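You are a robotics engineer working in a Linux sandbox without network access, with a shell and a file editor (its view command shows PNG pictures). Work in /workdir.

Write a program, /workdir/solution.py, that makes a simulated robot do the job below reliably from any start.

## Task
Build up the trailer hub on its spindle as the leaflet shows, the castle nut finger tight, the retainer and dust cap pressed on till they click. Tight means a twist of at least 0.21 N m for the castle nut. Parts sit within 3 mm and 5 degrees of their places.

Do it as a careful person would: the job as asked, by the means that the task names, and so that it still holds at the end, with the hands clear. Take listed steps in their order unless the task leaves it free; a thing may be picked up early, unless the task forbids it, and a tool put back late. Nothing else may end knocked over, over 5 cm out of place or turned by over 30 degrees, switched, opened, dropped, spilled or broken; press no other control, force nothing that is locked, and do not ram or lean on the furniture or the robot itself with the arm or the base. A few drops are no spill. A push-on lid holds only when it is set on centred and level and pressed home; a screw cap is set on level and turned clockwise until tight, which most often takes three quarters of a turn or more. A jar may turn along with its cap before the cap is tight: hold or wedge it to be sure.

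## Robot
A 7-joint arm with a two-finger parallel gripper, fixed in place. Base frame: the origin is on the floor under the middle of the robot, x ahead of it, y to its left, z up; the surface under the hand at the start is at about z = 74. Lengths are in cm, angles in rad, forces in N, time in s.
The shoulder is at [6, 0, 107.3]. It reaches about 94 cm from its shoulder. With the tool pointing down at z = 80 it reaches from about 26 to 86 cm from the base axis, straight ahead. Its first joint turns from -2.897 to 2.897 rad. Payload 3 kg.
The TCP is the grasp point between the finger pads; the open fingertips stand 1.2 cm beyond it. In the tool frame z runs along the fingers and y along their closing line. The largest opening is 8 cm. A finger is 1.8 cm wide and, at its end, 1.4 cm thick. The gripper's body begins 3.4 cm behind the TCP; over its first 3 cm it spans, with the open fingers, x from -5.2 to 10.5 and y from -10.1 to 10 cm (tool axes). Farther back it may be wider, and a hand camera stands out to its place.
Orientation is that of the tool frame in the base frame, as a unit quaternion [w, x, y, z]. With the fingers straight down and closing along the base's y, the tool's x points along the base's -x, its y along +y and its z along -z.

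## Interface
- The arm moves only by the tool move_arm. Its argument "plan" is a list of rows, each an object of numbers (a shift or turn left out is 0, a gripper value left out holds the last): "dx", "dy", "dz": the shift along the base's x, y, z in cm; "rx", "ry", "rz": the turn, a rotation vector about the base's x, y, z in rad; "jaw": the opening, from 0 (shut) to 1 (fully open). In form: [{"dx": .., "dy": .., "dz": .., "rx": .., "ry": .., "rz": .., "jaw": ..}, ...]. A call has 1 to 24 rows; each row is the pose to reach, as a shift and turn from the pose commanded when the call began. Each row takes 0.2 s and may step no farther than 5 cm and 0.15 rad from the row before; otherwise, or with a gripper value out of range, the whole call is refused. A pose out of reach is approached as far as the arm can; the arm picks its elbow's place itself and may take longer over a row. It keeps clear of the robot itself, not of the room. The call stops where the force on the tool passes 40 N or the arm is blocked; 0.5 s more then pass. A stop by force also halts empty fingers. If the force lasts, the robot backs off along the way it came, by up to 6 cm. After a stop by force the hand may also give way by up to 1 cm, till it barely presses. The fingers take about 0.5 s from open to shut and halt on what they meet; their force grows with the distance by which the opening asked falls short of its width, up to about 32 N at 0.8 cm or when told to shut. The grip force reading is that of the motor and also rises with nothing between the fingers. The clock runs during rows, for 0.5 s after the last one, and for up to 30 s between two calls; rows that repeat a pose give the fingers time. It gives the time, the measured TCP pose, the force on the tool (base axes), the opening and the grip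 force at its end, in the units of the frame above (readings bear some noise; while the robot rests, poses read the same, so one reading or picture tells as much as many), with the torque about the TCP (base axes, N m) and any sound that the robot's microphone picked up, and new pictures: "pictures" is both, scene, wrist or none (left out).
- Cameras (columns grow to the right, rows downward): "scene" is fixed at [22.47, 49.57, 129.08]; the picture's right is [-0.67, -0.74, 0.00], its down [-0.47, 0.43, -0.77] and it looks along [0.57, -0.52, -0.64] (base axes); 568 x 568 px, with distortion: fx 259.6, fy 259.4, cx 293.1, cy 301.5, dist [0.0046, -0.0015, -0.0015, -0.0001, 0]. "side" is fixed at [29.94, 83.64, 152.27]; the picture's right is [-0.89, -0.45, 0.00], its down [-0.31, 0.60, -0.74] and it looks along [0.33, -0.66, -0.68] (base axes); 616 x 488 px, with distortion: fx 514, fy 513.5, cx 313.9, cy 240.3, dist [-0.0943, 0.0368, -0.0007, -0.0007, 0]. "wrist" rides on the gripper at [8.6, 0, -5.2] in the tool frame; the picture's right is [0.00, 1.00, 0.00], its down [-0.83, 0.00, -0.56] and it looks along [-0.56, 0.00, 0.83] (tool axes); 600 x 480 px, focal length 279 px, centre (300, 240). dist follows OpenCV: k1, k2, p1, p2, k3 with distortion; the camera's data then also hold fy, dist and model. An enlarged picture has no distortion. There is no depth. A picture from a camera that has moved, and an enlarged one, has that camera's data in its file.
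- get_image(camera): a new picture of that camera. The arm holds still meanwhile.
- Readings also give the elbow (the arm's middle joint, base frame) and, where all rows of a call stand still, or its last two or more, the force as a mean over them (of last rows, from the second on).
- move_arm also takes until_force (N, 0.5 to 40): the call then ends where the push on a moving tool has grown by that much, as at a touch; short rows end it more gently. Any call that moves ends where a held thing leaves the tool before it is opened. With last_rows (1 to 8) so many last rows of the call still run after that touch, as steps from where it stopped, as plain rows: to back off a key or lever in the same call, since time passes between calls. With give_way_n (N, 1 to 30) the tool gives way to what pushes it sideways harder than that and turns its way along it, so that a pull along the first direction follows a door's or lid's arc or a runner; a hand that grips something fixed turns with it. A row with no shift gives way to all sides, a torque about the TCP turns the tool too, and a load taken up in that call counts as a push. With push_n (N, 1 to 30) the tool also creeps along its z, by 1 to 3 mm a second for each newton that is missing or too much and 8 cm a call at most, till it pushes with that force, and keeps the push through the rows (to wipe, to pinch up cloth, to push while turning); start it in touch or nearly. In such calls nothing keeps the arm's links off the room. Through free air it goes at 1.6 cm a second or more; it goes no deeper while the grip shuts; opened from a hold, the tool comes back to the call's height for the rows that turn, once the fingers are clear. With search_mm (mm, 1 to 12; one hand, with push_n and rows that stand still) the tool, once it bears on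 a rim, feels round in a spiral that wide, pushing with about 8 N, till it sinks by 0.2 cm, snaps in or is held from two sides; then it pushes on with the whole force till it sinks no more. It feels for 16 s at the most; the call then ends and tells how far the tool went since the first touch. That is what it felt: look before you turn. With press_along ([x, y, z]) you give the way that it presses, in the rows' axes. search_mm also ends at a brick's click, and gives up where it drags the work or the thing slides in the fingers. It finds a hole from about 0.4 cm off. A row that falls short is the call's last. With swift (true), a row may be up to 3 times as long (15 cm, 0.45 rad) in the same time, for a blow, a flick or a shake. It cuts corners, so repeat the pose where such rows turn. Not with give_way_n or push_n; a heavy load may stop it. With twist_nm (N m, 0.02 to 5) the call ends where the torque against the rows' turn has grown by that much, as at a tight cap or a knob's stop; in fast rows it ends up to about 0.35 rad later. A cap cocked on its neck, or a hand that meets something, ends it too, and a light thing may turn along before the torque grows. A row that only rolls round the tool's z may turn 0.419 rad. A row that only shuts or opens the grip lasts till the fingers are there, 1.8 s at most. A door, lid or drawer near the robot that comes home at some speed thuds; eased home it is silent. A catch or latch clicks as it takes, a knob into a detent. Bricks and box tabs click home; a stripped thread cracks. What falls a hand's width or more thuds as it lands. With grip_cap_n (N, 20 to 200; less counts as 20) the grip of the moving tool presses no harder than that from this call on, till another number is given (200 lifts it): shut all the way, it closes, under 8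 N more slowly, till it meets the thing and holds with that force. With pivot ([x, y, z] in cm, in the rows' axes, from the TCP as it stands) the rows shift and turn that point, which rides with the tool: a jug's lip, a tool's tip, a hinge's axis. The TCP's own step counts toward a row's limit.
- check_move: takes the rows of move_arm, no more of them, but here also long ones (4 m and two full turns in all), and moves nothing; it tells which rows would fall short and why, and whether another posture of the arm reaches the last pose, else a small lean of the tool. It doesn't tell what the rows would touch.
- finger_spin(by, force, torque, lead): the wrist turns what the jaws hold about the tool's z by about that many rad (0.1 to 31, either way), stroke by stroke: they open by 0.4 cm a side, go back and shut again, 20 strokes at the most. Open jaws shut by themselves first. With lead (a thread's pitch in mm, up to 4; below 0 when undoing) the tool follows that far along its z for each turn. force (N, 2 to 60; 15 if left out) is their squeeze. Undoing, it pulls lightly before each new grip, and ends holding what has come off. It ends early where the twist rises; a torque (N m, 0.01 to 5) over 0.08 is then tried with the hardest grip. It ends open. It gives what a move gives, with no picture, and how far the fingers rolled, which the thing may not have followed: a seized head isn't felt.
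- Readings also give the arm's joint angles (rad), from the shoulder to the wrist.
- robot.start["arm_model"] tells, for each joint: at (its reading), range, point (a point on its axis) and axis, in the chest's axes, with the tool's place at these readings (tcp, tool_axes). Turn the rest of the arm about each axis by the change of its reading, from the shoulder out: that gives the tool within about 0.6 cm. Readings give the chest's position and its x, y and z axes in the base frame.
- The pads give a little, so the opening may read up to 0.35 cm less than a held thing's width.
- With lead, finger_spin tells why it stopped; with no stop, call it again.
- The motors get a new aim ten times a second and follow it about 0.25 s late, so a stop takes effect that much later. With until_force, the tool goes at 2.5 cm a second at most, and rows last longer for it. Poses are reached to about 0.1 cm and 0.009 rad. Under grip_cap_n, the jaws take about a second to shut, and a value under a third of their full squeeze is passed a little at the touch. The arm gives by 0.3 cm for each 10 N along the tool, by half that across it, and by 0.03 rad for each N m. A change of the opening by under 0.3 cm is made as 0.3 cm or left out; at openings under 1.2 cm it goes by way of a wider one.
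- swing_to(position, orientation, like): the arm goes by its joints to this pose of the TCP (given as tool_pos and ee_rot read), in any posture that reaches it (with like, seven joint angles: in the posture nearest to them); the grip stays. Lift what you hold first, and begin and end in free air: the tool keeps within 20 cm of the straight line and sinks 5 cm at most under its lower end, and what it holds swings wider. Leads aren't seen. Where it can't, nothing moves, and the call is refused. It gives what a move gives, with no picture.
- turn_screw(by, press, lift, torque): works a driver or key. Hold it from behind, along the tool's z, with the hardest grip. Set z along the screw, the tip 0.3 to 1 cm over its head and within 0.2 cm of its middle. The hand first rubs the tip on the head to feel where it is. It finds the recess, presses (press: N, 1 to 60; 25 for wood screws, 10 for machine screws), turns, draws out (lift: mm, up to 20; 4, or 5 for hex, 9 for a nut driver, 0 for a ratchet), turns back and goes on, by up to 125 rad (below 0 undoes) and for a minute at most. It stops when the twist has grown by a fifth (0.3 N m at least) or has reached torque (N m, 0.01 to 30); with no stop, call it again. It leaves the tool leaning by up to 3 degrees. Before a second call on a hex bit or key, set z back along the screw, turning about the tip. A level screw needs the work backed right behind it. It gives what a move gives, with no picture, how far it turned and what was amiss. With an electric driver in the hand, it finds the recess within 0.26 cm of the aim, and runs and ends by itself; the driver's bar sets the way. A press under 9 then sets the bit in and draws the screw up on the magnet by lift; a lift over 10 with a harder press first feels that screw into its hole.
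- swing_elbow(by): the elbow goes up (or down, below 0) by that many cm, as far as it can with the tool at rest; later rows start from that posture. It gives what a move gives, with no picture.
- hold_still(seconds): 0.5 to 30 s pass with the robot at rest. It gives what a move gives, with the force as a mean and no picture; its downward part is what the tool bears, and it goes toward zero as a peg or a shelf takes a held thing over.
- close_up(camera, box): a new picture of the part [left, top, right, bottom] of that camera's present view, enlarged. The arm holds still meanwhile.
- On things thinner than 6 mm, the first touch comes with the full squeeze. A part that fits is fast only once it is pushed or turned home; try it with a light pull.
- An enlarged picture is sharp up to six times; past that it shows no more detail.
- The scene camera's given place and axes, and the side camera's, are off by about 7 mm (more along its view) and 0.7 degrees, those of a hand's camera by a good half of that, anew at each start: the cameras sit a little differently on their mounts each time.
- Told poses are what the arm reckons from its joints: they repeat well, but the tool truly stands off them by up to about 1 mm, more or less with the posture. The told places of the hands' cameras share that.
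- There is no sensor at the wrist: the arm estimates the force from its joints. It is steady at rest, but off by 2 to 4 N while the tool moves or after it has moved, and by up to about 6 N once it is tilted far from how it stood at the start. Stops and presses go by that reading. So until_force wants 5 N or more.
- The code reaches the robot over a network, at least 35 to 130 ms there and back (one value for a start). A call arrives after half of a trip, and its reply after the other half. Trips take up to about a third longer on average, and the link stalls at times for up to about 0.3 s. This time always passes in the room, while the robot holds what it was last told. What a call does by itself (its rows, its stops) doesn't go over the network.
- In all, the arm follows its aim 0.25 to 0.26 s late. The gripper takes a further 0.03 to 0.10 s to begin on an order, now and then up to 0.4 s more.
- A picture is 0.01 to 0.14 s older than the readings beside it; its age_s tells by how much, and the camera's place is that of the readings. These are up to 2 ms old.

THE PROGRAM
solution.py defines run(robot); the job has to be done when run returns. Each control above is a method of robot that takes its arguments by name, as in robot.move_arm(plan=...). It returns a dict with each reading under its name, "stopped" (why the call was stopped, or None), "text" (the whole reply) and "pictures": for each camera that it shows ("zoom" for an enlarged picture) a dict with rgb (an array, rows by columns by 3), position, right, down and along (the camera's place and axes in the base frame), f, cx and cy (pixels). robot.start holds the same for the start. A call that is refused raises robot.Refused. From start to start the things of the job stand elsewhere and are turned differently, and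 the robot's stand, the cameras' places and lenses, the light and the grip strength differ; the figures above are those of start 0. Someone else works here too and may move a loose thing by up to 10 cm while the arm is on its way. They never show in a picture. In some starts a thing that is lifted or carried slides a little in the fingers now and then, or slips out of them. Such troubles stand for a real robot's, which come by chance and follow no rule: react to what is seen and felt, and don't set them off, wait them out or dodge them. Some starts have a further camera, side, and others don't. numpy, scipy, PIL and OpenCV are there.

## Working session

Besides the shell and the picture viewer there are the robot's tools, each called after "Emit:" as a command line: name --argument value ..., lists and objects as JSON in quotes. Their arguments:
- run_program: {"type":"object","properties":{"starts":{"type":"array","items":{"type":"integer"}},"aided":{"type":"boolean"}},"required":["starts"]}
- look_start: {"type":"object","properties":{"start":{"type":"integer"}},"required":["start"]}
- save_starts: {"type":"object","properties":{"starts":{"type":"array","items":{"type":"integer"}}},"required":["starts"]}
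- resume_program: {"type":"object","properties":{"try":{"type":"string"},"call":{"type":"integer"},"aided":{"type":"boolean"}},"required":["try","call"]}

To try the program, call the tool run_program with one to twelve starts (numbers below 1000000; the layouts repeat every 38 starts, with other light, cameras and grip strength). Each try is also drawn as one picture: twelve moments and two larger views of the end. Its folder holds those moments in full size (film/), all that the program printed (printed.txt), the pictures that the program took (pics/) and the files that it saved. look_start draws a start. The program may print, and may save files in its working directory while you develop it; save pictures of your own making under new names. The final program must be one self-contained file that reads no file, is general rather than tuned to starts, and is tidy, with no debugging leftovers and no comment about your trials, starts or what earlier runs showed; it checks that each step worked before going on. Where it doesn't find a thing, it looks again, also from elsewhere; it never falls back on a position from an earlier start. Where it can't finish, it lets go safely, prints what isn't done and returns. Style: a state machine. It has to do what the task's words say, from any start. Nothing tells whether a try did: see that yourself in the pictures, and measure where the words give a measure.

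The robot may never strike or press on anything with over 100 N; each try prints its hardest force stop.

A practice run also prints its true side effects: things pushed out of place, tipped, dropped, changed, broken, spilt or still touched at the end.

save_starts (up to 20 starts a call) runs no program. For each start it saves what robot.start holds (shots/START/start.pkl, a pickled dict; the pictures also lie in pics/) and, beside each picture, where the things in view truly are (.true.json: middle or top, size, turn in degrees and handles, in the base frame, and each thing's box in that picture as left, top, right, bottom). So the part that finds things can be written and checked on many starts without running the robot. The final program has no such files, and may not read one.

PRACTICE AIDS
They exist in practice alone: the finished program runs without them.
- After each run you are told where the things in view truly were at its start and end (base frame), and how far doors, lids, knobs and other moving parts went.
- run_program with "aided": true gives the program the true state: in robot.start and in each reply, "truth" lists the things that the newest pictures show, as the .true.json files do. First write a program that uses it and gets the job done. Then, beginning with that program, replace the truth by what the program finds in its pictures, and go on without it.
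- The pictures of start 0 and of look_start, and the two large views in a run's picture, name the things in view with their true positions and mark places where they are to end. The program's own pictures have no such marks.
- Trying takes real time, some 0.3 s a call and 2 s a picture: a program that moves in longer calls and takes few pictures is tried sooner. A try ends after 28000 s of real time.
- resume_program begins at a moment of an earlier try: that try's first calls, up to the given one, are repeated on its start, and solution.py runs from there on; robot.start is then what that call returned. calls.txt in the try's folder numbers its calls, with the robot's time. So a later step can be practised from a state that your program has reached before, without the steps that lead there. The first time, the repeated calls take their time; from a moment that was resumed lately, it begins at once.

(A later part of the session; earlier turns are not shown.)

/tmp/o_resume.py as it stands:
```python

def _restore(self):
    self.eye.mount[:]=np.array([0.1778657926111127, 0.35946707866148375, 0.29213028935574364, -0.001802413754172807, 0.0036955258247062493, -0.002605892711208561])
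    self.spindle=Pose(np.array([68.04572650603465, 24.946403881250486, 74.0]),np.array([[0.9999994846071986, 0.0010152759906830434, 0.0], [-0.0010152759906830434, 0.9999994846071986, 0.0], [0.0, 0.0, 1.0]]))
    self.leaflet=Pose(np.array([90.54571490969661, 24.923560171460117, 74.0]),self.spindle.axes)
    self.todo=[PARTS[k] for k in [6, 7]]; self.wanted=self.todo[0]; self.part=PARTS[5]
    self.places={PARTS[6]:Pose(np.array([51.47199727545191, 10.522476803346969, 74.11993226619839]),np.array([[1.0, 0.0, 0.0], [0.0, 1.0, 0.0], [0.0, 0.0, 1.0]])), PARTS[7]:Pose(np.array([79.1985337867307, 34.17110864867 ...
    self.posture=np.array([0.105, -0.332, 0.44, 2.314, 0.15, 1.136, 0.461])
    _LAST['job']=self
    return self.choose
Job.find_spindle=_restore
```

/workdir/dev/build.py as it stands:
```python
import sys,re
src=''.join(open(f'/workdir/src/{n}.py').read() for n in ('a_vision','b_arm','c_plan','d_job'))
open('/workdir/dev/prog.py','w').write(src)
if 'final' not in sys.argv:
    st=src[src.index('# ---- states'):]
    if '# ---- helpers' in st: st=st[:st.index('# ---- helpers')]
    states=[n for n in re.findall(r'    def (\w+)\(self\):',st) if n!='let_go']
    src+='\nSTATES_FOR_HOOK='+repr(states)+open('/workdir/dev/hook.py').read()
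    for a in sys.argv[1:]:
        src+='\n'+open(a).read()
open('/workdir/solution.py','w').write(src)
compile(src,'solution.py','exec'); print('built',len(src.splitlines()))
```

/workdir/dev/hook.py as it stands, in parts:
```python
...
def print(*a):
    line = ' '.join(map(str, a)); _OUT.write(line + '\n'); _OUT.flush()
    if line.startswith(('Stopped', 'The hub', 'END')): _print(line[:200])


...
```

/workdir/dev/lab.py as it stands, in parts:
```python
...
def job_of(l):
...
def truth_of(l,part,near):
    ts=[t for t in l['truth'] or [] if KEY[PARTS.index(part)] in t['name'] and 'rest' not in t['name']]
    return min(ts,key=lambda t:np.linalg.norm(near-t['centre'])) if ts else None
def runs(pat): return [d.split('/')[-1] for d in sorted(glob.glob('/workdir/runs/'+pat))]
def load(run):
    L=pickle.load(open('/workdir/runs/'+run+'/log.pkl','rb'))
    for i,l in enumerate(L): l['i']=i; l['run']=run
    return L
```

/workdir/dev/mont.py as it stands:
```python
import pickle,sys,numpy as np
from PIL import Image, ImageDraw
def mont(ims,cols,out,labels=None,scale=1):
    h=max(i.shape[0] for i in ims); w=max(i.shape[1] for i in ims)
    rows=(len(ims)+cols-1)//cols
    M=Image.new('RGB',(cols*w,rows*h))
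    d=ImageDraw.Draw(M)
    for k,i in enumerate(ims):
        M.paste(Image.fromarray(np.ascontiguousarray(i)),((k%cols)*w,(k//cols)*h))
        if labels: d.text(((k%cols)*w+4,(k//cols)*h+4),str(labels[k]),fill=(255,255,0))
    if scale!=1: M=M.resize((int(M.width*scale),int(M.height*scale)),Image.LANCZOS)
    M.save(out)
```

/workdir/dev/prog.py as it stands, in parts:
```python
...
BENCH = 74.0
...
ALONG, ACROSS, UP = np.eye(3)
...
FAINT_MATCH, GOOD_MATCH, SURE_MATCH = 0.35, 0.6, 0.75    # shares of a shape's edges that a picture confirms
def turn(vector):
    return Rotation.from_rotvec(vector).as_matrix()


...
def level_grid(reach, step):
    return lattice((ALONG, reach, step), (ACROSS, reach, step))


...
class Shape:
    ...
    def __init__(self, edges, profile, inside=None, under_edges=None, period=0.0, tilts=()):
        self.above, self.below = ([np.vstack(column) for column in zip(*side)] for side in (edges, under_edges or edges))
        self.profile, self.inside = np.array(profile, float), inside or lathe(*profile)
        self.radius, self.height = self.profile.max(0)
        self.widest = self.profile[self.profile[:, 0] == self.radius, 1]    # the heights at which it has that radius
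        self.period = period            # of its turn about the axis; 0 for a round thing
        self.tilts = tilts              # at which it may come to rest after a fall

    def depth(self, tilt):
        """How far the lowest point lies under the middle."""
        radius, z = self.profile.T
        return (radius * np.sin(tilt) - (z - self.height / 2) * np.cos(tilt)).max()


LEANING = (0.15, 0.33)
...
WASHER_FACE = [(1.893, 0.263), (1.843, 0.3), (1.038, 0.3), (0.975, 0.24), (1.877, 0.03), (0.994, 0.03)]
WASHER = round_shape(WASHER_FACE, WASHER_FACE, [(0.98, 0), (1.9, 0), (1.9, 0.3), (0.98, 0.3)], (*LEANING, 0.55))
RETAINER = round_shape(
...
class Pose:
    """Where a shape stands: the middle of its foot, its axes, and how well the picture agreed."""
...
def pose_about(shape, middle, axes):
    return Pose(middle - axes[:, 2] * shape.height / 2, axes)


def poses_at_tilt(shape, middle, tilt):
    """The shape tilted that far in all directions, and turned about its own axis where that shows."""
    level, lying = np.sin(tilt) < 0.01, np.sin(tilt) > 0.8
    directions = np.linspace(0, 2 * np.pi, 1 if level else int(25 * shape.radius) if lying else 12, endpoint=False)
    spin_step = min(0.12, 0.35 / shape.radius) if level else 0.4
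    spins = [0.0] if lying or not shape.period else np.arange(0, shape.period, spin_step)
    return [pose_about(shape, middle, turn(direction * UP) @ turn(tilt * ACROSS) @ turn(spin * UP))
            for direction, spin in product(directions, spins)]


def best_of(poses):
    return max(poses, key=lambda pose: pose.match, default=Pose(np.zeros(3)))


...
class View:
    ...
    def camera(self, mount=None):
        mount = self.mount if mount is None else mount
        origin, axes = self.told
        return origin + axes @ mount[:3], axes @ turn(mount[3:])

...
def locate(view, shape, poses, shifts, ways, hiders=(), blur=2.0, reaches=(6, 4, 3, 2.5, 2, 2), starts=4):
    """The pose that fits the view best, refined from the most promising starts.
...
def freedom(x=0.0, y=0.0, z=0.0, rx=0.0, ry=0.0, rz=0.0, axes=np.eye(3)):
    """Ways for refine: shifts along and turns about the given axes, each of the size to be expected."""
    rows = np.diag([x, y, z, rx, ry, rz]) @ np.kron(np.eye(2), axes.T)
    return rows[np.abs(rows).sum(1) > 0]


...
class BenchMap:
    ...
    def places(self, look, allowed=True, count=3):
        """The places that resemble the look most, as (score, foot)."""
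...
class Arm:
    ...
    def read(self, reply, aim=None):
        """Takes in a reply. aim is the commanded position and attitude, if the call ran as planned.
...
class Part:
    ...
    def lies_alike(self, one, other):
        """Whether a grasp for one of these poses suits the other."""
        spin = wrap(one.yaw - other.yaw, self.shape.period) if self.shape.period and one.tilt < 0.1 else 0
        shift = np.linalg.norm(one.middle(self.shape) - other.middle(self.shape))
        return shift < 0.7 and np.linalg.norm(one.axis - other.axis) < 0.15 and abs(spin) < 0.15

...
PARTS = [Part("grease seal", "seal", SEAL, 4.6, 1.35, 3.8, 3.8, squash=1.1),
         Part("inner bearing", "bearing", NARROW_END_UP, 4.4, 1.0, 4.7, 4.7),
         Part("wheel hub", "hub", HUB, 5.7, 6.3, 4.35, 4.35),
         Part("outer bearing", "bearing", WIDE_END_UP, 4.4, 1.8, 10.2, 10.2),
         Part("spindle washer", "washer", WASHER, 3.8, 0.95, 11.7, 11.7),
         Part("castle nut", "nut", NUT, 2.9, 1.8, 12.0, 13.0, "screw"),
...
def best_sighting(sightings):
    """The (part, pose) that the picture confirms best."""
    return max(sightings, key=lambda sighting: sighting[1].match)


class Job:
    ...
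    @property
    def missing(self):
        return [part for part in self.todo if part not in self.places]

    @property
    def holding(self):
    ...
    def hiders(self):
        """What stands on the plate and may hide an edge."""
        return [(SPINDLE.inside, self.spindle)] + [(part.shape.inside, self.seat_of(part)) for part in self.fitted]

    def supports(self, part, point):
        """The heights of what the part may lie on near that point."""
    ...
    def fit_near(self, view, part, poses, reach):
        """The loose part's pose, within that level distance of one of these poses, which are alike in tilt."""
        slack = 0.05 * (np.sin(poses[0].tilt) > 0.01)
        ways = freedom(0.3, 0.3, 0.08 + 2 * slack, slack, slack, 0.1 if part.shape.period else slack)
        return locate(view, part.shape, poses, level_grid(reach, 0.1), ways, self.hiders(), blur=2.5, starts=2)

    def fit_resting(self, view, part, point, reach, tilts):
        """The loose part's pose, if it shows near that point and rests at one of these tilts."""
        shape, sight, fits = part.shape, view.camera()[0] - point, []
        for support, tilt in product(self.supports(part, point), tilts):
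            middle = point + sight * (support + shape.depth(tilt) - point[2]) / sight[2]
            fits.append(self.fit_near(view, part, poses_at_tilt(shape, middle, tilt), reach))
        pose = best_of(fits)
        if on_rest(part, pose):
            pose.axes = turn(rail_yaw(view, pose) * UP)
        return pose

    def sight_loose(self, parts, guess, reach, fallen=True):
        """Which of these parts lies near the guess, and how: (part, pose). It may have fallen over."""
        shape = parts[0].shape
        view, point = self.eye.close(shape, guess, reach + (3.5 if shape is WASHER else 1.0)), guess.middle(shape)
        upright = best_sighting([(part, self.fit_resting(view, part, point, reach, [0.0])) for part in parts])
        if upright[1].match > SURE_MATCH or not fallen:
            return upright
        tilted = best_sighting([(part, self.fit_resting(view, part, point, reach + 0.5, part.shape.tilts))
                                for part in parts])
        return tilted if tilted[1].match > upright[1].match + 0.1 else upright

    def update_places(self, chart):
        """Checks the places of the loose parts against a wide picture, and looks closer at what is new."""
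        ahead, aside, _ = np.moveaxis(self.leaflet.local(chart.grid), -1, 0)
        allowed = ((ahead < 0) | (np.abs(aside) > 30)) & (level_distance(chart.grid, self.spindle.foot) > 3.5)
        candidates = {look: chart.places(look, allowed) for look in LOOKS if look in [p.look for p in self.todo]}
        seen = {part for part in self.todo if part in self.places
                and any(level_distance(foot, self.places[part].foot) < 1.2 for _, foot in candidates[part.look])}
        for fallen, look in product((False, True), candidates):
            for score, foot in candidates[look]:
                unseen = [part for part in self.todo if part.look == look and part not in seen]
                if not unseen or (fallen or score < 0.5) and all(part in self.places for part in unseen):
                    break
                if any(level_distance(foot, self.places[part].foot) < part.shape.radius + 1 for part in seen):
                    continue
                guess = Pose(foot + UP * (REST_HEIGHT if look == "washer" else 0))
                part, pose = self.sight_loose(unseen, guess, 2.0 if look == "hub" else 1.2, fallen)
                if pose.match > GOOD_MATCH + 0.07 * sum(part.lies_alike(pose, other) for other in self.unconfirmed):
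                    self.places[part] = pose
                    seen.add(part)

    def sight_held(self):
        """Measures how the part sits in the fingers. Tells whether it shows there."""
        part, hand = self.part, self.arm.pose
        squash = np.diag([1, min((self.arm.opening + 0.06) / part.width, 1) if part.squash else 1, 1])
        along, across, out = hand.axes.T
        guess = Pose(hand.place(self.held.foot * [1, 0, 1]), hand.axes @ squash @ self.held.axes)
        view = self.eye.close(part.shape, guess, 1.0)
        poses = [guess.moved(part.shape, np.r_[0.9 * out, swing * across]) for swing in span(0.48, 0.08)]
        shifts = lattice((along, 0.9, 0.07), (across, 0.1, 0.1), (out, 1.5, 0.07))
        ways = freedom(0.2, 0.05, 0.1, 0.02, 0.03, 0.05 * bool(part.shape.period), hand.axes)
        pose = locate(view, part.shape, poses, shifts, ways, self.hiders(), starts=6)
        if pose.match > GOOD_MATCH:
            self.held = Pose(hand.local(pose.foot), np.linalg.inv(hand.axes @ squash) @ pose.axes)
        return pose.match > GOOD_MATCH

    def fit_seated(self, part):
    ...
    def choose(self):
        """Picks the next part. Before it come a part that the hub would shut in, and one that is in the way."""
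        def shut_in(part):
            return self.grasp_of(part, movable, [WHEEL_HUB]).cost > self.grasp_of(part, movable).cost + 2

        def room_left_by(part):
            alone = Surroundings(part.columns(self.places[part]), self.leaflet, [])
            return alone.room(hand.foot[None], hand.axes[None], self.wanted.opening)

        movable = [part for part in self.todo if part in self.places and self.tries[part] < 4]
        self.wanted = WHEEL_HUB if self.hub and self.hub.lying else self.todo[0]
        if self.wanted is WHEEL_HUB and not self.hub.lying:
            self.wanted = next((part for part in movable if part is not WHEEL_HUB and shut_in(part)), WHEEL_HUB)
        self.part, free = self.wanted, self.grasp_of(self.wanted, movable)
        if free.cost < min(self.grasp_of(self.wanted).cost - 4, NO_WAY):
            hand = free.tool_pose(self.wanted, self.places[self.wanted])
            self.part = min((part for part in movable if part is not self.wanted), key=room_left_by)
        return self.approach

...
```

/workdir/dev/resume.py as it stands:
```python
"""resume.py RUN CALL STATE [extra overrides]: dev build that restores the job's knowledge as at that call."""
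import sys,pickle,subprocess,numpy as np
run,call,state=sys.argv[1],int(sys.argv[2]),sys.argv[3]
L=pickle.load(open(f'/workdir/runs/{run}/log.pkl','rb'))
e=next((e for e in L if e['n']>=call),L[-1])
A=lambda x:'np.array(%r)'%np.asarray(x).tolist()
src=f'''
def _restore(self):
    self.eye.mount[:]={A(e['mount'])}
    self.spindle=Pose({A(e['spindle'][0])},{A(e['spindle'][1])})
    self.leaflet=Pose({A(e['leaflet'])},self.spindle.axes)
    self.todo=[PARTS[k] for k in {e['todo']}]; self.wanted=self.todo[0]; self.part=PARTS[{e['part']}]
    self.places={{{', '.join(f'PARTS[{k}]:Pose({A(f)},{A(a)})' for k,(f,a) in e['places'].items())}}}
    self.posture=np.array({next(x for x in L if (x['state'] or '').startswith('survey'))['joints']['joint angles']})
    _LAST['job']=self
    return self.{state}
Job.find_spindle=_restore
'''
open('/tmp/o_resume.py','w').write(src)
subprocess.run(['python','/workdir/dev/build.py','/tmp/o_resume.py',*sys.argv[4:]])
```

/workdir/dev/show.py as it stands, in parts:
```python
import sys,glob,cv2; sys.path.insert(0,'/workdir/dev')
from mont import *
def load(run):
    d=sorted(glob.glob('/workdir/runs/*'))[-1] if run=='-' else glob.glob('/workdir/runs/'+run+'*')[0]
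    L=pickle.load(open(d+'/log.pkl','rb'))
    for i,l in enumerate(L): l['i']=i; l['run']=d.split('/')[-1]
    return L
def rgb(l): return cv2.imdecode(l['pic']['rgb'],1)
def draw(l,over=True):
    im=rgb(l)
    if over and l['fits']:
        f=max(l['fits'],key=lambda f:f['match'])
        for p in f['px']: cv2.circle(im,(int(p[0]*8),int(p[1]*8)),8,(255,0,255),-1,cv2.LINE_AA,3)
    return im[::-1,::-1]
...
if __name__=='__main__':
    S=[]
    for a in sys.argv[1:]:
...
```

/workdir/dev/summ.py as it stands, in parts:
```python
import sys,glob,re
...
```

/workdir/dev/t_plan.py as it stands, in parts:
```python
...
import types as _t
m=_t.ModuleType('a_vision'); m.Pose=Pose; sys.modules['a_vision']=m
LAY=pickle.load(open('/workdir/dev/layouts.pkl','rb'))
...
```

```bash
cd /workdir && python dev/show.py "061_start54:[43,44,45,46,47,48]" raw; sed -n '/\[133\]/,/\[153\]/p' runs/061_start55/dev.txt | cut -c1-170 | head -40
```

```text
[133] t=228.4 recover inner bearing p [52.62 34.88 92.08] op 0.0 held [0.04 0.   1.3 ] [-0. -0. -1.]
[135] t=230.4 survey inner bearing p [52.6  34.86 93.17] op 6.7
    fit[44] NARROW_END_UP [50.03 33.38 73.99] tilt 0.0 m 0.20 err [ 0.33  0.08 -1.16] true tilt 34
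    fit[45] NARROW_END_UP [50.   33.4  74.04] tilt 0.0 m 0.15 err [ 0.3   0.1  -1.11] true tilt 34
    fallen[45] NARROW_END_UP [49.77 33.23 74.98] tilt 16.9 m 0.28 err [ 0.06  0.14 -0.2 ] true tilt 34
    fit[47] NARROW_END_UP [49.79 33.45 74.01] tilt 0.0 m 0.22 err [ 0.09  0.15 -1.14] true tilt 34
    fit[48] NARROW_END_UP [49.78 33.45 74.01] tilt 0.0 m 0.22 err [ 0.08  0.15 -1.14] true tilt 34
    fallen[48] NARROW_END_UP [49.71 32.99 75.22] tilt 28.2 m 0.53 err [ 0.05  0.05 -0.02] true tilt 34
    fit[52] NARROW_END_UP [49.74 32.68 74.01] tilt 0.0 m 0.15 err [ 0.04 -0.62 -1.14] true tilt 34
    fit[53] NARROW_END_UP [50.41 33.31 73.99] tilt 0.0 m 0.18 err [ 0.71  0.01 -1.16] true tilt 34
    fallen[53] NARROW_END_UP [48.63 33.43 76.33] tilt 105.7 m 0.44 err [-0.34  0.14  0.23] true tilt 34
[153] t=270.2 hunt inner bearing p [ 29.23  18.96 109.94] op 6.7
    fit[133] NARROW_END_UP [62.14 29.54 74.01] tilt 0.0 m 0.04 err [12.44 -3.76 -1.14] true tilt 34
    fallen[133] NARROW_END_UP [61.27 27.94 76.1 ] tilt 102.8 m 0.24 err [11.55 -4.63  0.03] true tilt 34
    fit[134] NARROW_END_UP [65.98 30.03 74.51] tilt 0.0 m 0.08 err [16.28 -3.27 -0.64] true tilt 34
    fallen[134] NARROW_END_UP [68.68 31.27 76.76] tilt 112.8 m 0.26 err [18.29 -2.03  0.57] true tilt 34
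    fit[135] NARROW_END_UP [70.26 35.96 74.  ] tilt 0.0 m 0.04 err [20.56  2.66 -1.15] true tilt 34
    fallen[135] NARROW_END_UP [69.63 35.05 75.98] tilt 159.1 m 0.05 err [20.08  1.53 -0.63] true tilt 34
    fit[136] NARROW_END_UP [69.5  40.85 74.  ] tilt 0.0 m 0.04 err [19.8   7.55 -1.15] true tilt 34
    fallen[136] NARROW_END_UP [67.44 37.48 76.18] tilt 105.5 m 0.16 err [18.46  4.26  0.08] true tilt 34
    fit[137] NARROW_END_UP [66.45 40.96 73.99] tilt 0.0 m 0.06 err [16.75  7.66 -1.16] true tilt 34
    fallen[137] NARROW_END_UP [65.21 42.95 76.25] tilt 111.6 m 0.25 err [15.52  8.95  0.07] true tilt 34
    fit[138] NARROW_END_UP [62.54 43.57 74.  ] tilt 0.0 m 0.02 err [12.84 10.27 -1.15] true tilt 34
    fallen[138] NARROW_END_UP [61.41 43.01 76.2 ] tilt 106.2 m 0.17 err [11.76  8.99  0.09] true tilt 34
    fit[139] NARROW_END_UP [59.73 43.57 74.  ] tilt 0.0 m 0.02 err [10.03 10.27 -1.15] true tilt 34
    fallen[139] NARROW_END_UP [61.23 43.06 76.24] tilt 107.7 m 0.21 err [11.58  9.05  0.11] true tilt 34
    fit[140] NARROW_END_UP [57.97 40.18 74.  ] tilt 0.0 m 0.04 err [ 8.27  6.88 -1.15] true tilt 34
    fallen[140] NARROW_END_UP [57.73 38.84 76.14] tilt 102.9 m 0.20 err [7.3  5.58 0.07] true tilt 34
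    fit[141] NARROW_END_UP [56.05 37.07 74.  ] tilt 0.0 m 0.02 err [ 6.35  3.77 -1.15] true tilt 34
    fallen[141] NARROW_END_UP [56.67 35.48 75.76] tilt 172.0 m 0.05 err [ 6.89  2.12 -0.89] true tilt 34
    fit[142] NARROW_END_UP [52.63 32.9  74.01] tilt 0.0 m 0.06 err [ 2.93 -0.4  -1.14] true tilt 34
    fallen[142] NARROW_END_UP [51.4  32.01 76.16] tilt 103.3 m 0.13 err [ 2.26 -1.76  0.08] true tilt 34
    fit[143] NARROW_END_UP [56.15 30.61 74.  ] tilt 0.0 m 0.05 err [ 6.45 -2.69 -1.15] true tilt 34
    fallen[143] NARROW_END_UP [57.71 30.99 76.18] tilt 104.0 m 0.21 err [ 7.28 -2.29  0.1 ] true tilt 34
    fit[144] NARROW_END_UP [59.12 28.1  74.01] tilt 0.0 m 0.04 err [ 9.42 -5.2  -1.14] true tilt 34
    fallen[144] NARROW_END_UP [61.02 27.89 76.07] tilt 102.4 m 0.20 err [11.38 -4.68  0.01] true tilt 34
    fit[145] NARROW_END_UP [65.46 25.61 74.02] tilt 0.0 m 0.01 err [15.76 -7.69 -1.13] true tilt 34
    fallen[145] NARROW_END_UP [66.53 23.68 76.23] tilt 107.3 m 0.08 err [16.25  6.11  1.21] true tilt 180
    fit[146] NARROW_END_UP [66.43 29.38 74.  ] tilt 0.0 m 0.02 err [16.73 -3.92 -1.15] true tilt 34
    fallen[146] NARROW_END_UP [68.9  30.07 76.25] tilt 112.8 m 0.25 err [18.5  -3.23  0.06] true tilt 34
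```

View /tmp/m1.png

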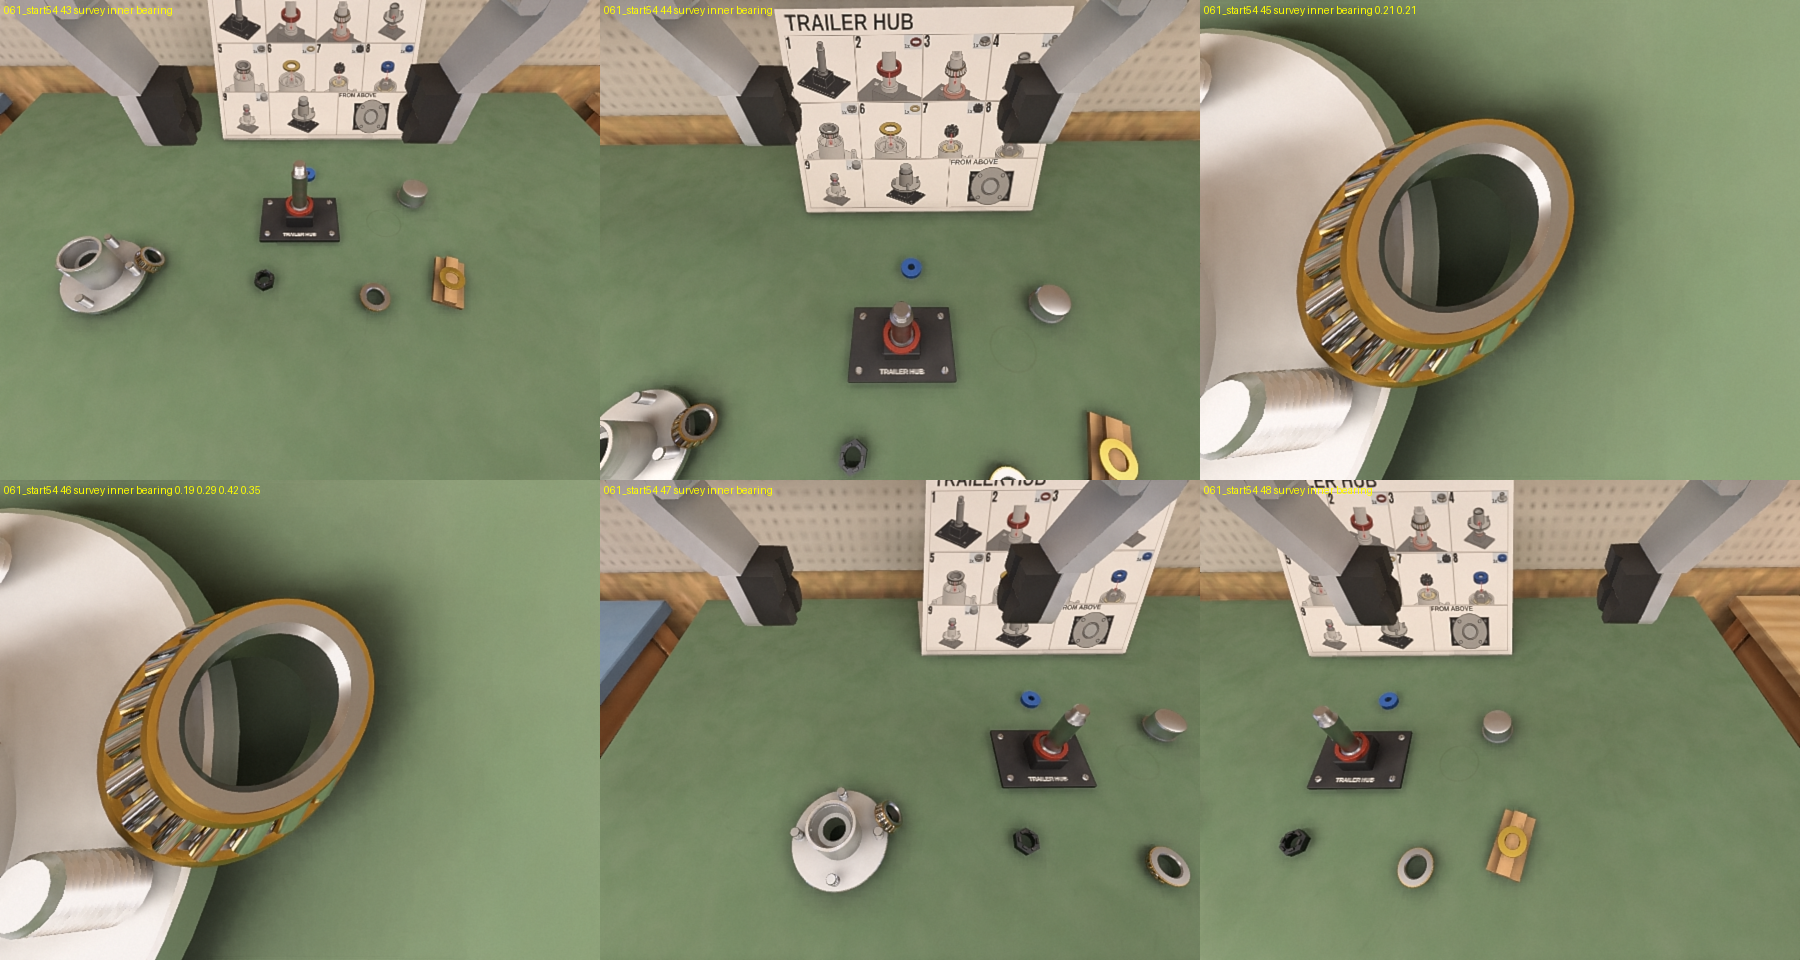

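```bash
cd /workdir && cat > /tmp/t1.py <<'E'
import sys; sys.path.insert(0,'/workdir/dev')
from lab import *
def poses2(shape, middle, tilt, k):
    n=int(max(12,k*shape.radius*np.sin(tilt)))
    return [pose_about(shape, middle, turn(d*UP)@turn(tilt*ACROSS)) for d in np.linspace(0,2*np.pi,n,endpoint=False)]
for run,idx in (('061_start54',[45,46]),('061_start55',[44,45,47,48,52,53])):
    L=load(run)
    for i in idx:
        l=L[i]; j,v=job_of(l); part=PARTS[1]; shape=part.shape
        f=l['fits'][0]; point=f['foot']+0.75*UP
        t=truth_of(l,part,point)
        for step,k,grid,blur in ((0.2,25,0.1,2.5),(0.25,14,0.15,4.0)):
            t0=time.time(); fits=[]; sight=v.camera()[0]-point
            for tilt in np.arange(0.55,2.7,step):
                middle=point+sight*(BENCH+shape.depth(tilt)-point[2])/sight[2]
                fits.append(locate(v,shape,poses2(shape,middle,tilt,k),level_grid(1.7,grid),freedom(.3,.3,.18,.05,.05,.05),j.hiders(),blur=blur,starts=2))
            b=best_of(fits)
            print(run,i,step,'t %.1f'%(time.time()-t0),'m %.2f'%b.match,'tilt %.0f'%np.degrees(b.tilt),t['tilt'],b.middle(shape)-t['centre'],np.array([f.match for f in fits]))
E
python /tmp/t1.py
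```

```text
061_start54 45 0.2 t 25.1 m 0.90 tilt 51 51 [ 0.1  -0.14  0.26] [0.35 0.9  0.89 0.28 0.29 0.2  0.25 0.33 0.33 0.39 0.28]
061_start54 45 0.25 t 9.5 m 0.93 tilt 51 51 [ 0.1  -0.14  0.26] [0.35 0.91 0.93 0.25 0.21 0.24 0.25 0.29 0.32]
061_start54 46 0.2 t 23.6 m 0.89 tilt 51 51 [ 0.1  -0.13  0.23] [0.47 0.89 0.84 0.64 0.21 0.2  0.25 0.28 0.33 0.3  0.29]
061_start54 46 0.25 t 8.8 m 0.93 tilt 51 51 [ 0.09 -0.14  0.25] [0.29 0.88 0.93 0.19 0.29 0.27 0.25 0.22 0.25]
061_start55 44 0.2 t 15.5 m 0.87 tilt 35 34 [-0.1  -0.    0.09] [0.85 0.87 0.3  0.34 0.25 0.2  0.19 0.23 0.22 0.31 0.35]
061_start55 44 0.25 t 11.7 m 0.85 tilt 35 34 [-0.1  -0.    0.08] [0.85 0.84 0.3  0.29 0.15 0.19 0.26 0.26 0.35]
061_start55 45 0.2 t 18.9 m 0.88 tilt 35 34 [-0.11 -0.    0.1 ] [0.81 0.88 0.29 0.33 0.21 0.28 0.25 0.27 0.18 0.26 0.26]
061_start55 45 0.25 t 12.1 m 0.87 tilt 35 34 [-0.09 -0.    0.06] [0.87 0.87 0.32 0.16 0.21 0.16 0.28 0.23 0.32]
061_start55 47 0.2 t 21.4 m 0.95 tilt 35 34 [0.04 0.05 0.07] [0.95 0.94 0.31 0.31 0.34 0.38 0.28 0.23 0.19 0.31 0.63]
061_start55 47 0.25 t 9.1 m 0.96 tilt 35 34 [0.04 0.05 0.13] [0.95 0.96 0.25 0.28 0.31 0.4  0.23 0.24 0.22]
061_start55 48 0.2 t 24.2 m 0.95 tilt 35 34 [0.04 0.04 0.1 ] [0.93 0.95 0.34 0.35 0.38 0.29 0.22 0.22 0.27 0.41 0.62]
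061_start55 48 0.25 t 9.4 m 0.94 tilt 35 34 [0.04 0.04 0.07] [0.94 0.55 0.27 0.24 0.3  0.38 0.23 0.25 0.2 ]
061_start55 52 0.2 t 30.7 m 0.86 tilt 34 34 [-0.12  0.07  0.04] [0.86 0.83 0.31 0.29 0.36 0.23 0.21 0.45 0.27 0.38 0.52]
061_start55 52 0.25 t 15.9 m 0.85 tilt 35 34 [-0.16  0.09  0.09] [0.85 0.85 0.13 0.37 0.22 0.23 0.27 0.27 0.3 ]
061_start55 53 0.2 t 28.4 m 0.85 tilt 34 34 [-0.12  0.07  0.04] [0.85 0.85 0.31 0.38 0.38 0.24 0.21 0.29 0.21 0.31 0.56]
061_start55 53 0.25 t 12.3 m 0.83 tilt 35 34 [-0.15  0.09  0.08] [0.83 0.34 0.32 0.38 0.2  0.18 0.2  0.25 0.32]
```

```bash
cd /workdir && cp -r src src_v3 && cat > dev/ed.py <<'E'
A,B,C,D=('/workdir/src/%s.py'%n for n in ('a_vision','b_arm','c_plan','d_job'))
def sub(f,a,b):
    s=open(f).read(); assert s.count(a)==1,(f,s.count(a),a); open(f,'w').write(s.replace(a,b))
E
cat > /tmp/t2.py <<'E'
import sys; sys.path.insert(0,'/workdir/dev')
from lab import *
import pickle
cases=[]
for run in runs('0[3-6]*'):
    try: L=load(run)
    except Exception: continue
    for l in L:
        if not l.get('truth') or 'spindle' not in l or not l['fits'] or not (l['state'] or '').startswith(('survey','approach','hunt')): continue
        f=max(l['fits'],key=lambda f:f['match']); shape=getattr(prog,f['shape'],None)
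        parts=[p for p in PARTS if p.shape is shape]
        if not parts or f['match']<0.6: continue
        pose=Pose(f['foot'],f['axes']); t=truth_of(l,parts[0],pose.middle(shape))
        if t is None or np.linalg.norm(pose.middle(shape)-t['centre'])>0.8 or pose.tilt<0.1 or pose.foot[2]>80: continue
        cases.append((run,l['i'],PARTS.index(parts[0]),round(f['match'],2),round(np.degrees(pose.tilt)),pose.middle(shape)))
pickle.dump(cases,open('/tmp/cases.pkl','wb'))
import collections
print(len(cases),collections.Counter((c[2],int(round(c[4],-1))) for c in cases))
E
python /tmp/t2.py
```

```text
86 Counter({(6, 90): 31, (1, 180): 19, (7, 100): 8, (3, 180): 6, (1, 30): 5, (6, 180): 4, (7, 180): 4, (3, 80): 4, (1, 100): 3, (1, 10): 2})
```

```bash
cd /workdir && python - <<'E'
import sys; sys.path.insert(0,'dev')
from ed import *
sub(A,'''        self.tilts = tilts              # at which it may come to rest after a fall
''','''        propped = [tilt for tilt in np.arange(0.55, max(tilts, default=0), 0.25) if min(abs(tilt - np.array(tilts))) > 0.1]
        self.tilts = (*tilts, *propped)  # at which it may come to rest after a fall, the likely ones first
''')
sub(A,'''(*LEANING, 0.55))''','''(*LEANING, 1.4))''')
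sub(A,'''    directions = np.linspace(0, 2 * np.pi, 1 if level else int(25 * shape.radius) if lying else 12, endpoint=False)
''','''    directions = np.linspace(0, 2 * np.pi, 1 if level else int(max(16 * shape.radius * np.sin(tilt), 12)), endpoint=False)
''')
sub(D,'''        slack = 0.05 * (np.sin(poses[0].tilt) > 0.01)
        ways = freedom(0.3, 0.3, 0.08 + 2 * slack, slack, slack, 0.1 if part.shape.period else slack)
        return locate(view, part.shape, poses, level_grid(reach, 0.1), ways, self.hiders(), blur=2.5, starts=2)
''','''        slack = 0.05 * (np.sin(poses[0].tilt) > 0.01)
        ways = freedom(0.3, 0.3, 0.08 + 2 * slack, slack, slack, 0.1 if part.shape.period else slack)
        return locate(view, part.shape, poses, level_grid(reach, 0.1 + slack), ways, self.hiders(), 2.5 + 30 * slack, starts=2)
''')
sub(D,'''        for support, tilt in product(self.supports(part, point), tilts):
            middle = point + sight * (support + shape.depth(tilt) - point[2]) / sight[2]
            fits.append(self.fit_near(view, part, poses_at_tilt(shape, middle, tilt), reach))
''','''        for tilt in tilts:
            for support in self.supports(part, point):
                middle = point + sight * (support + shape.depth(tilt) - point[2]) / sight[2]
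                fits.append(self.fit_near(view, part, poses_at_tilt(shape, middle, tilt), reach))
            if best_of(fits).match > SURE_MATCH + 0.1:
                break
''')
E
python dev/build.py; cat > /tmp/t3.py <<'E'
import sys; sys.path.insert(0,'/workdir/dev')
from lab import *
cases=pickle.load(open('/tmp/cases.pkl','rb'))[int(sys.argv[1])::2]; last=None
g=np.random.default_rng(0)
for run,i,k,m,tilt,mid in cases:
    if run!=last: L=load(run); last=run
    l=L[i]; j,v=job_of(l); part=PARTS[k]; shape=part.shape
    sight=v.camera()[0]-mid; point=mid+sight*(BENCH+shape.height/2-mid[2])/sight[2]+g.uniform(-.8,.8,3)*[1,1,0]
    t0=time.time(); p=j.fit_resting(v,part,point,1.7,shape.tilts)
    bad=np.linalg.norm(p.middle(shape)-mid)>0.3 or abs(np.degrees(p.tilt)-tilt)>5 or p.match<m-0.05
    print('BAD' if bad else 'ok ',run,i,part.name,'old',m,tilt,'new %.2f %.0f'%(p.match,np.degrees(p.tilt)),'t %.0f'%(time.time()-t0),flush=True)
E
(python /tmp/t3.py 0 > /tmp/r0.txt &  python /tmp/t3.py 1 > /tmp/r1.txt; wait); grep -h BAD /tmp/r0.txt /tmp/r1.txt; cat /tmp/r0.txt /tmp/r1.txt | awk '{s+=$NF} END {print NR, s/NR}'
```

```text
built 1577
BAD 055_start43 118 nut retainer old 0.91 90 new 0.92 143 t 18
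BAD 055_start43 122 nut retainer old 0.77 90 new 0.81 144 t 26
BAD 055_start43 149 nut retainer old 0.92 90 new 0.81 91 t 10
BAD 057_start43 75 nut retainer old 0.77 92 new 0.89 144 t 17
BAD 059_start43 3 nut retainer old 0.94 90 new 0.84 36 t 23
BAD 061_start55 273 inner bearing old 0.61 105 new 0.95 34 t 14
BAD 055_start43 109 nut retainer old 0.93 90 new 0.77 90 t 30
BAD 055_start43 127 nut retainer old 0.88 90 new 0.92 39 t 13
BAD 055_start43 131 nut retainer old 0.75 90 new 0.69 82 t 20
BAD 055_start43 152 nut retainer old 0.92 90 new 0.76 89 t 15
BAD 055_start43 156 nut retainer old 0.73 90 new 0.78 90 t 15
BAD 058_start43 3 nut retainer old 0.76 89 new 0.91 143 t 24
86 5.61628
```

```bash
cd /workdir && python dev/show.py "055_start43:[109,118,122,127,131,149]"; python - <<'E'
import sys; sys.path.insert(0,'/workdir/dev')
from lab import *
L=load('055_start43')
for i in (109,118,122,127,131,149):
    l=L[i]; print(i,[ (t['centre'],t['tilt']) for t in l['truth'] if 'retainer' in t['name']])
E
```

```text
109 [([84.3, 13.4, 75.6], 90)]
118 [([84.3, 13.4, 75.6], 90)]
122 [([84.3, 13.4, 75.6], 90)]
127 [([84.3, 13.4, 75.6], 90)]
131 [([84.3, 13.4, 75.6], 90)]
149 [([84.3, 13.4, 75.6], 90)]
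```

View /tmp/m1.png

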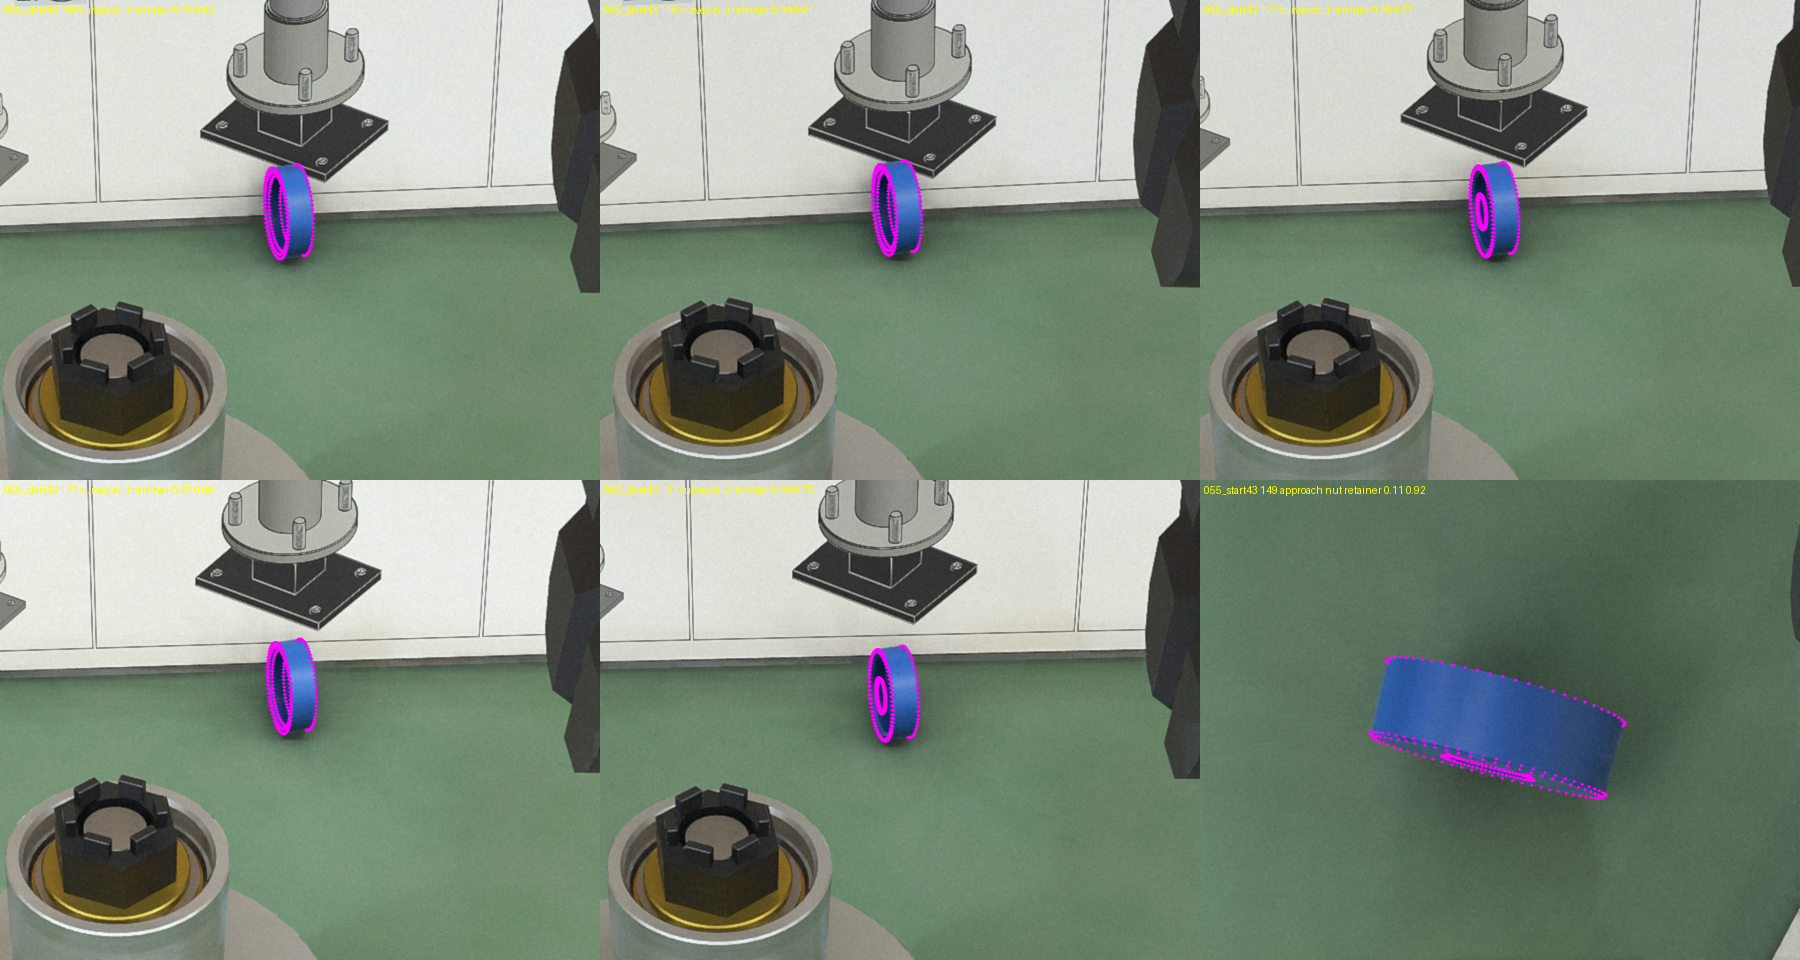

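```bash
cd /workdir && cp src_v3/*.py src/ && python - <<'E'
import sys; sys.path.insert(0,'dev')
from ed import *
sub(A,'''        self.tilts = tilts              # at which it may come to rest after a fall
''','''        # The tilts at which it may rest: upright, after a fall, and propped up against something.
        self.tilts = [0.0], tilts, np.arange(0.55, max(tilts, default=0), 0.22)
''')
sub(A,'''(*LEANING, 0.55))''','''(*LEANING, 0.55, 1.4))''')
sub(A,'''    level, lying = np.sin(tilt) < 0.01, np.sin(tilt) > 0.8
    directions = np.linspace(0, 2 * np.pi, 1 if level else int(25 * shape.radius) if lying else 12, endpoint=False)
''','''    level, lying = np.sin(tilt) < 0.01, np.sin(tilt) > 0.8
    count = 1 if level else 12 if np.sin(tilt) < 0.4 else int(25 * shape.radius * np.sin(tilt))
    directions = np.linspace(0, 2 * np.pi, count, endpoint=False)
''')
sub(D,'''        upright = best_sighting([(part, self.fit_resting(view, part, point, reach, [0.0])) for part in parts])
        if upright[1].match > SURE_MATCH or not fallen:
            return upright
        tilted = best_sighting([(part, self.fit_resting(view, part, point, reach + 0.5, part.shape.tilts))
                                for part in parts])
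        return tilted if tilted[1].match > upright[1].match + 0.1 else upright
''','''        best = best_sighting([(part, self.fit_resting(view, part, point, reach, [0.0])) for part in parts])
        for kind, least_hint in enumerate((0.0, 0.25) if fallen else ()):
            if least_hint <= best[1].match < SURE_MATCH:
                other = best_sighting([(part, self.fit_resting(view, part, point, reach + 0.5, part.shape.tilts[kind]))
                                       for part in parts])
                best = other if other[1].match > best[1].match + 0.1 else best
        return best

    def believes(self, part, pose):
        """Whether the sighting is good enough. Where one has misled before, it has to be better."""
        return pose.match > GOOD_MATCH + 0.07 * sum(part.lies_alike(pose, other) for other in self.unconfirmed)
''')
sub(A,'''        # The tilts at which it may rest: upright, after a fall, and propped up against something.
        self.tilts = [0.0], tilts, np.arange(0.55, max(tilts, default=0), 0.22)
''','''        # The tilts at which it may rest after a fall: freely, and propped up against something.
        self.tilts = tilts, np.arange(0.55, max(tilts, default=0), 0.22)
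''')
sub(D,'''                if pose.match > GOOD_MATCH + 0.07 * sum(part.lies_alike(pose, other) for other in self.unconfirmed):
''','''                if self.believes(part, pose):
''')
sub(D,'''            if pose.match > GOOD_MATCH:
                self.places[part] = pose
                break
''','''            if self.believes(part, pose):
                self.places[part] = pose
                break
''')
sub(D,'''    def missing(self):
        return [part for part in self.todo if part not in self.places]
''','''    def missing(self):
        """The parts to look for. One that has been sought in vain can wait till it is due."""
        return [part for part in self.todo if part not in self.places and (self.tries[part] < 3 or part is self.todo[0])]
''')
E
python dev/resume.py 061_start54 133 survey
```

```text
built 1593
```

Emit:
resume_program --try "061_start54" --call 133 --aided true

```text
start 54: the program ran to its end; ended at 6385 s after 597 calls; force stops 0; side effects: none; picture: runs/073_start54/film.png
truly, at the start (base frame, cm): grease seal middle [80.3, 28.8, 74.4], turned 106.0 degrees; taper bearing middle [61.0, 36.8, 74.7], turned -61.0 degrees; wheel hub middle [78.2, 41.8, 78.0], turned -101.0 degrees; taper bearing middle [52.4, 8.8, 74.8], turned 100.0 degrees; spindle washer middle [55.2, -3.4, 75.7], turned 71.0 degrees; castle nut middle [55.5, 25.6, 74.9], turned -36.0 degrees; nut retainer middle [79.6, 18.4, 74.5], turned -98.0 degrees; dust cap middle [73.1, -1.4, 75.6], turned 127.0 degrees; washer rest middle [55.2, -3.4, 74.8], turned -19.0 degrees
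truly, at the end (base frame, cm): grease seal middle [68.0, 20.1, 78.2], turned -97.0 degrees; taper bearing middle [58.5, 43.7, 76.1], turned 158.0 degrees; wheel hub middle [56.0, 50.0, 78.0], turned -45.0 degrees; taper bearing middle [52.4, 8.8, 74.8], turned 100.0 degrees; spindle washer middle [55.2, -3.4, 75.7], turned 71.0 degrees; castle nut middle [55.5, 25.6, 74.9], turned -36.0 degrees; nut retainer middle [79.6, 18.4, 74.5], turned -98.0 degrees; dust cap middle [73.1, -1.4, 75.6], turned 127.0 degrees; washer rest middle [55.2, -3.4, 74.8], turned -19.0 degrees
Stopped: the inner bearing couldn't be fitted. Not fitted: inner bearing, wheel hub, outer bearing, spindle washer, castle nut, nut retainer, dust cap.
END t 6385.0 calls 597 pictures 425 cpu 9550
```

```bash
cd /workdir && python dev/summ.py 073 1500; grep -v "^    fit\|^    fallen" runs/073_start54/dev.txt | cut -c1-190 | head -50
```

```text
073_start54 18hunt:innbea 72hunt:innbea 125hunt:innbea 179hunt:innbea 235hunt:innbea 291hunt:innbea 372hunt:innbea 426hunt:innbea 482hunt:innbea 536hunt:innbea 596hunt:innbea !GiveUp the inner bearing cou | Stopped: the inner bearing couldn't be f t 6385.0 calls 597 pictures 425 cpu 9550
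[1] t=None survey inner bearing p [68.1  20.05 94.16] op 6.69
    leaflet [23.25 -0.    0.  ]
[18] t=267.0 hunt inner bearing p [ 35.92   2.36 109.96] op 6.69
[50] t=328.0 choose inner bearing p [67.99 20.05 99.13] op 6.69
[50] t=328.0 approach inner bearing p [67.99 20.05 99.13] op 6.69
    grasp roll 2.57 tilt -0.00 shift [0. 0. 0.] cost 29.3 direct False
[54] t=728.7 survey inner bearing p [63.63 18.28 83.1 ] op 6.4
[72] t=790.9 hunt inner bearing p [ 35.91   2.43 109.93] op 6.4
[104] t=852.6 choose inner bearing p [68.04 20.05 99.13] op 6.4
[104] t=852.6 approach inner bearing p [68.04 20.05 99.13] op 6.4
    grasp roll -0.39 tilt -0.00 shift [0. 0. 0.] cost 29.2 direct False
[108] t=1255.1 survey inner bearing p [63.59 23.48 83.32] op 6.4
[125] t=1317.0 hunt inner bearing p [ 35.85   2.39 110.06] op 6.4
[157] t=1386.3 choose inner bearing p [68.07 20.05 99.14] op 6.4
[157] t=1386.3 approach inner bearing p [68.07 20.05 99.14] op 6.4
    grasp roll -0.31 tilt 0.42 shift [-0.8  0.   0. ] cost 30.6 direct False
[161] t=1820.2 survey inner bearing p [62.84 17.85 83.04] op 6.4
[179] t=1886.8 hunt inner bearing p [ 35.89   2.43 109.95] op 6.4
[211] t=1960.2 choose inner bearing p [68.05 20.03 99.18] op 6.4
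[211] t=1960.2 approach inner bearing p [68.05 20.03 99.18] op 6.4
    grasp roll 2.78 tilt -0.00 shift [0. 0. 0.] cost 30.9 direct False
[216] t=2389.6 survey inner bearing p [63.58 21.77 83.07] op 6.4
[235] t=2454.0 hunt inner bearing p [ 35.86   2.39 110.02] op 6.4
[267] t=2533.2 choose inner bearing p [68.02 20.1  99.15] op 6.4
[267] t=2533.2 approach inner bearing p [68.02 20.1  99.15] op 6.4
    grasp roll 3.10 tilt -0.22 shift [0. 0. 0.] cost 35.5 direct False
[272] t=2973.6 survey inner bearing p [63.61 18.21 83.14] op 6.4
[291] t=3033.8 hunt inner bearing p [ 35.88   2.4  109.97] op 6.4
[346] t=3563.5 choose inner bearing p [68.02 20.   99.14] op 6.4
[346] t=3563.5 approach inner bearing p [68.02 20.   99.14] op 6.4
    grasp roll 2.88 tilt 0.12 shift [0.4 0.  0. ] cost 15.3 direct False
[354] t=4088.2 survey inner bearing p [74.7  18.59 83.05] op 6.4
[372] t=4173.8 hunt inner bearing p [ 35.85   2.39 109.98] op 6.4
[404] t=4246.2 choose inner bearing p [68.05 20.03 99.06] op 6.4
[404] t=4246.2 approach inner bearing p [68.05 20.03 99.06] op 6.4
    grasp roll -0.65 tilt 0.33 shift [0. 0. 0.] cost 29.5 direct False
[408] t=4644.8 survey inner bearing p [63.51 23.47 83.56] op 6.4
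[426] t=4705.8 hunt inner bearing p [ 35.88   2.37 110.03] op 6.4
[458] t=4761.4 choose inner bearing p [68.06 20.09 99.1 ] op 6.4
[458] t=4761.4 approach inner bearing p [68.06 20.09 99.1 ] op 6.4
    grasp roll 3.04 tilt -0.00 shift [0. 0. 0.] cost 36.1 direct False
[463] t=5128.3 survey inner bearing p [63.61 21.73 83.15] op 6.4
[482] t=5190.8 hunt inner bearing p [ 35.85   2.38 110.01] op 6.4
[514] t=5253.6 choose inner bearing p [68.02 20.08 99.14] op 6.4
[514] t=5253.6 approach inner bearing p [68.02 20.08 99.14] op 6.4
    grasp roll 2.52 tilt -0.22 shift [0. 0. 0.] cost 37.9 direct False
[518] t=5716.7 survey inner bearing p [63.63 21.81 83.04] op 6.4
[536] t=5772.6 hunt inner bearing p [ 35.85   2.4  109.99] op 6.4
[568] t=5840.2 choose inner bearing p [68.06 20.   99.12] op 6.4
[568] t=5840.2 approach inner bearing p [68.06 20.   99.12] op 6.4
```

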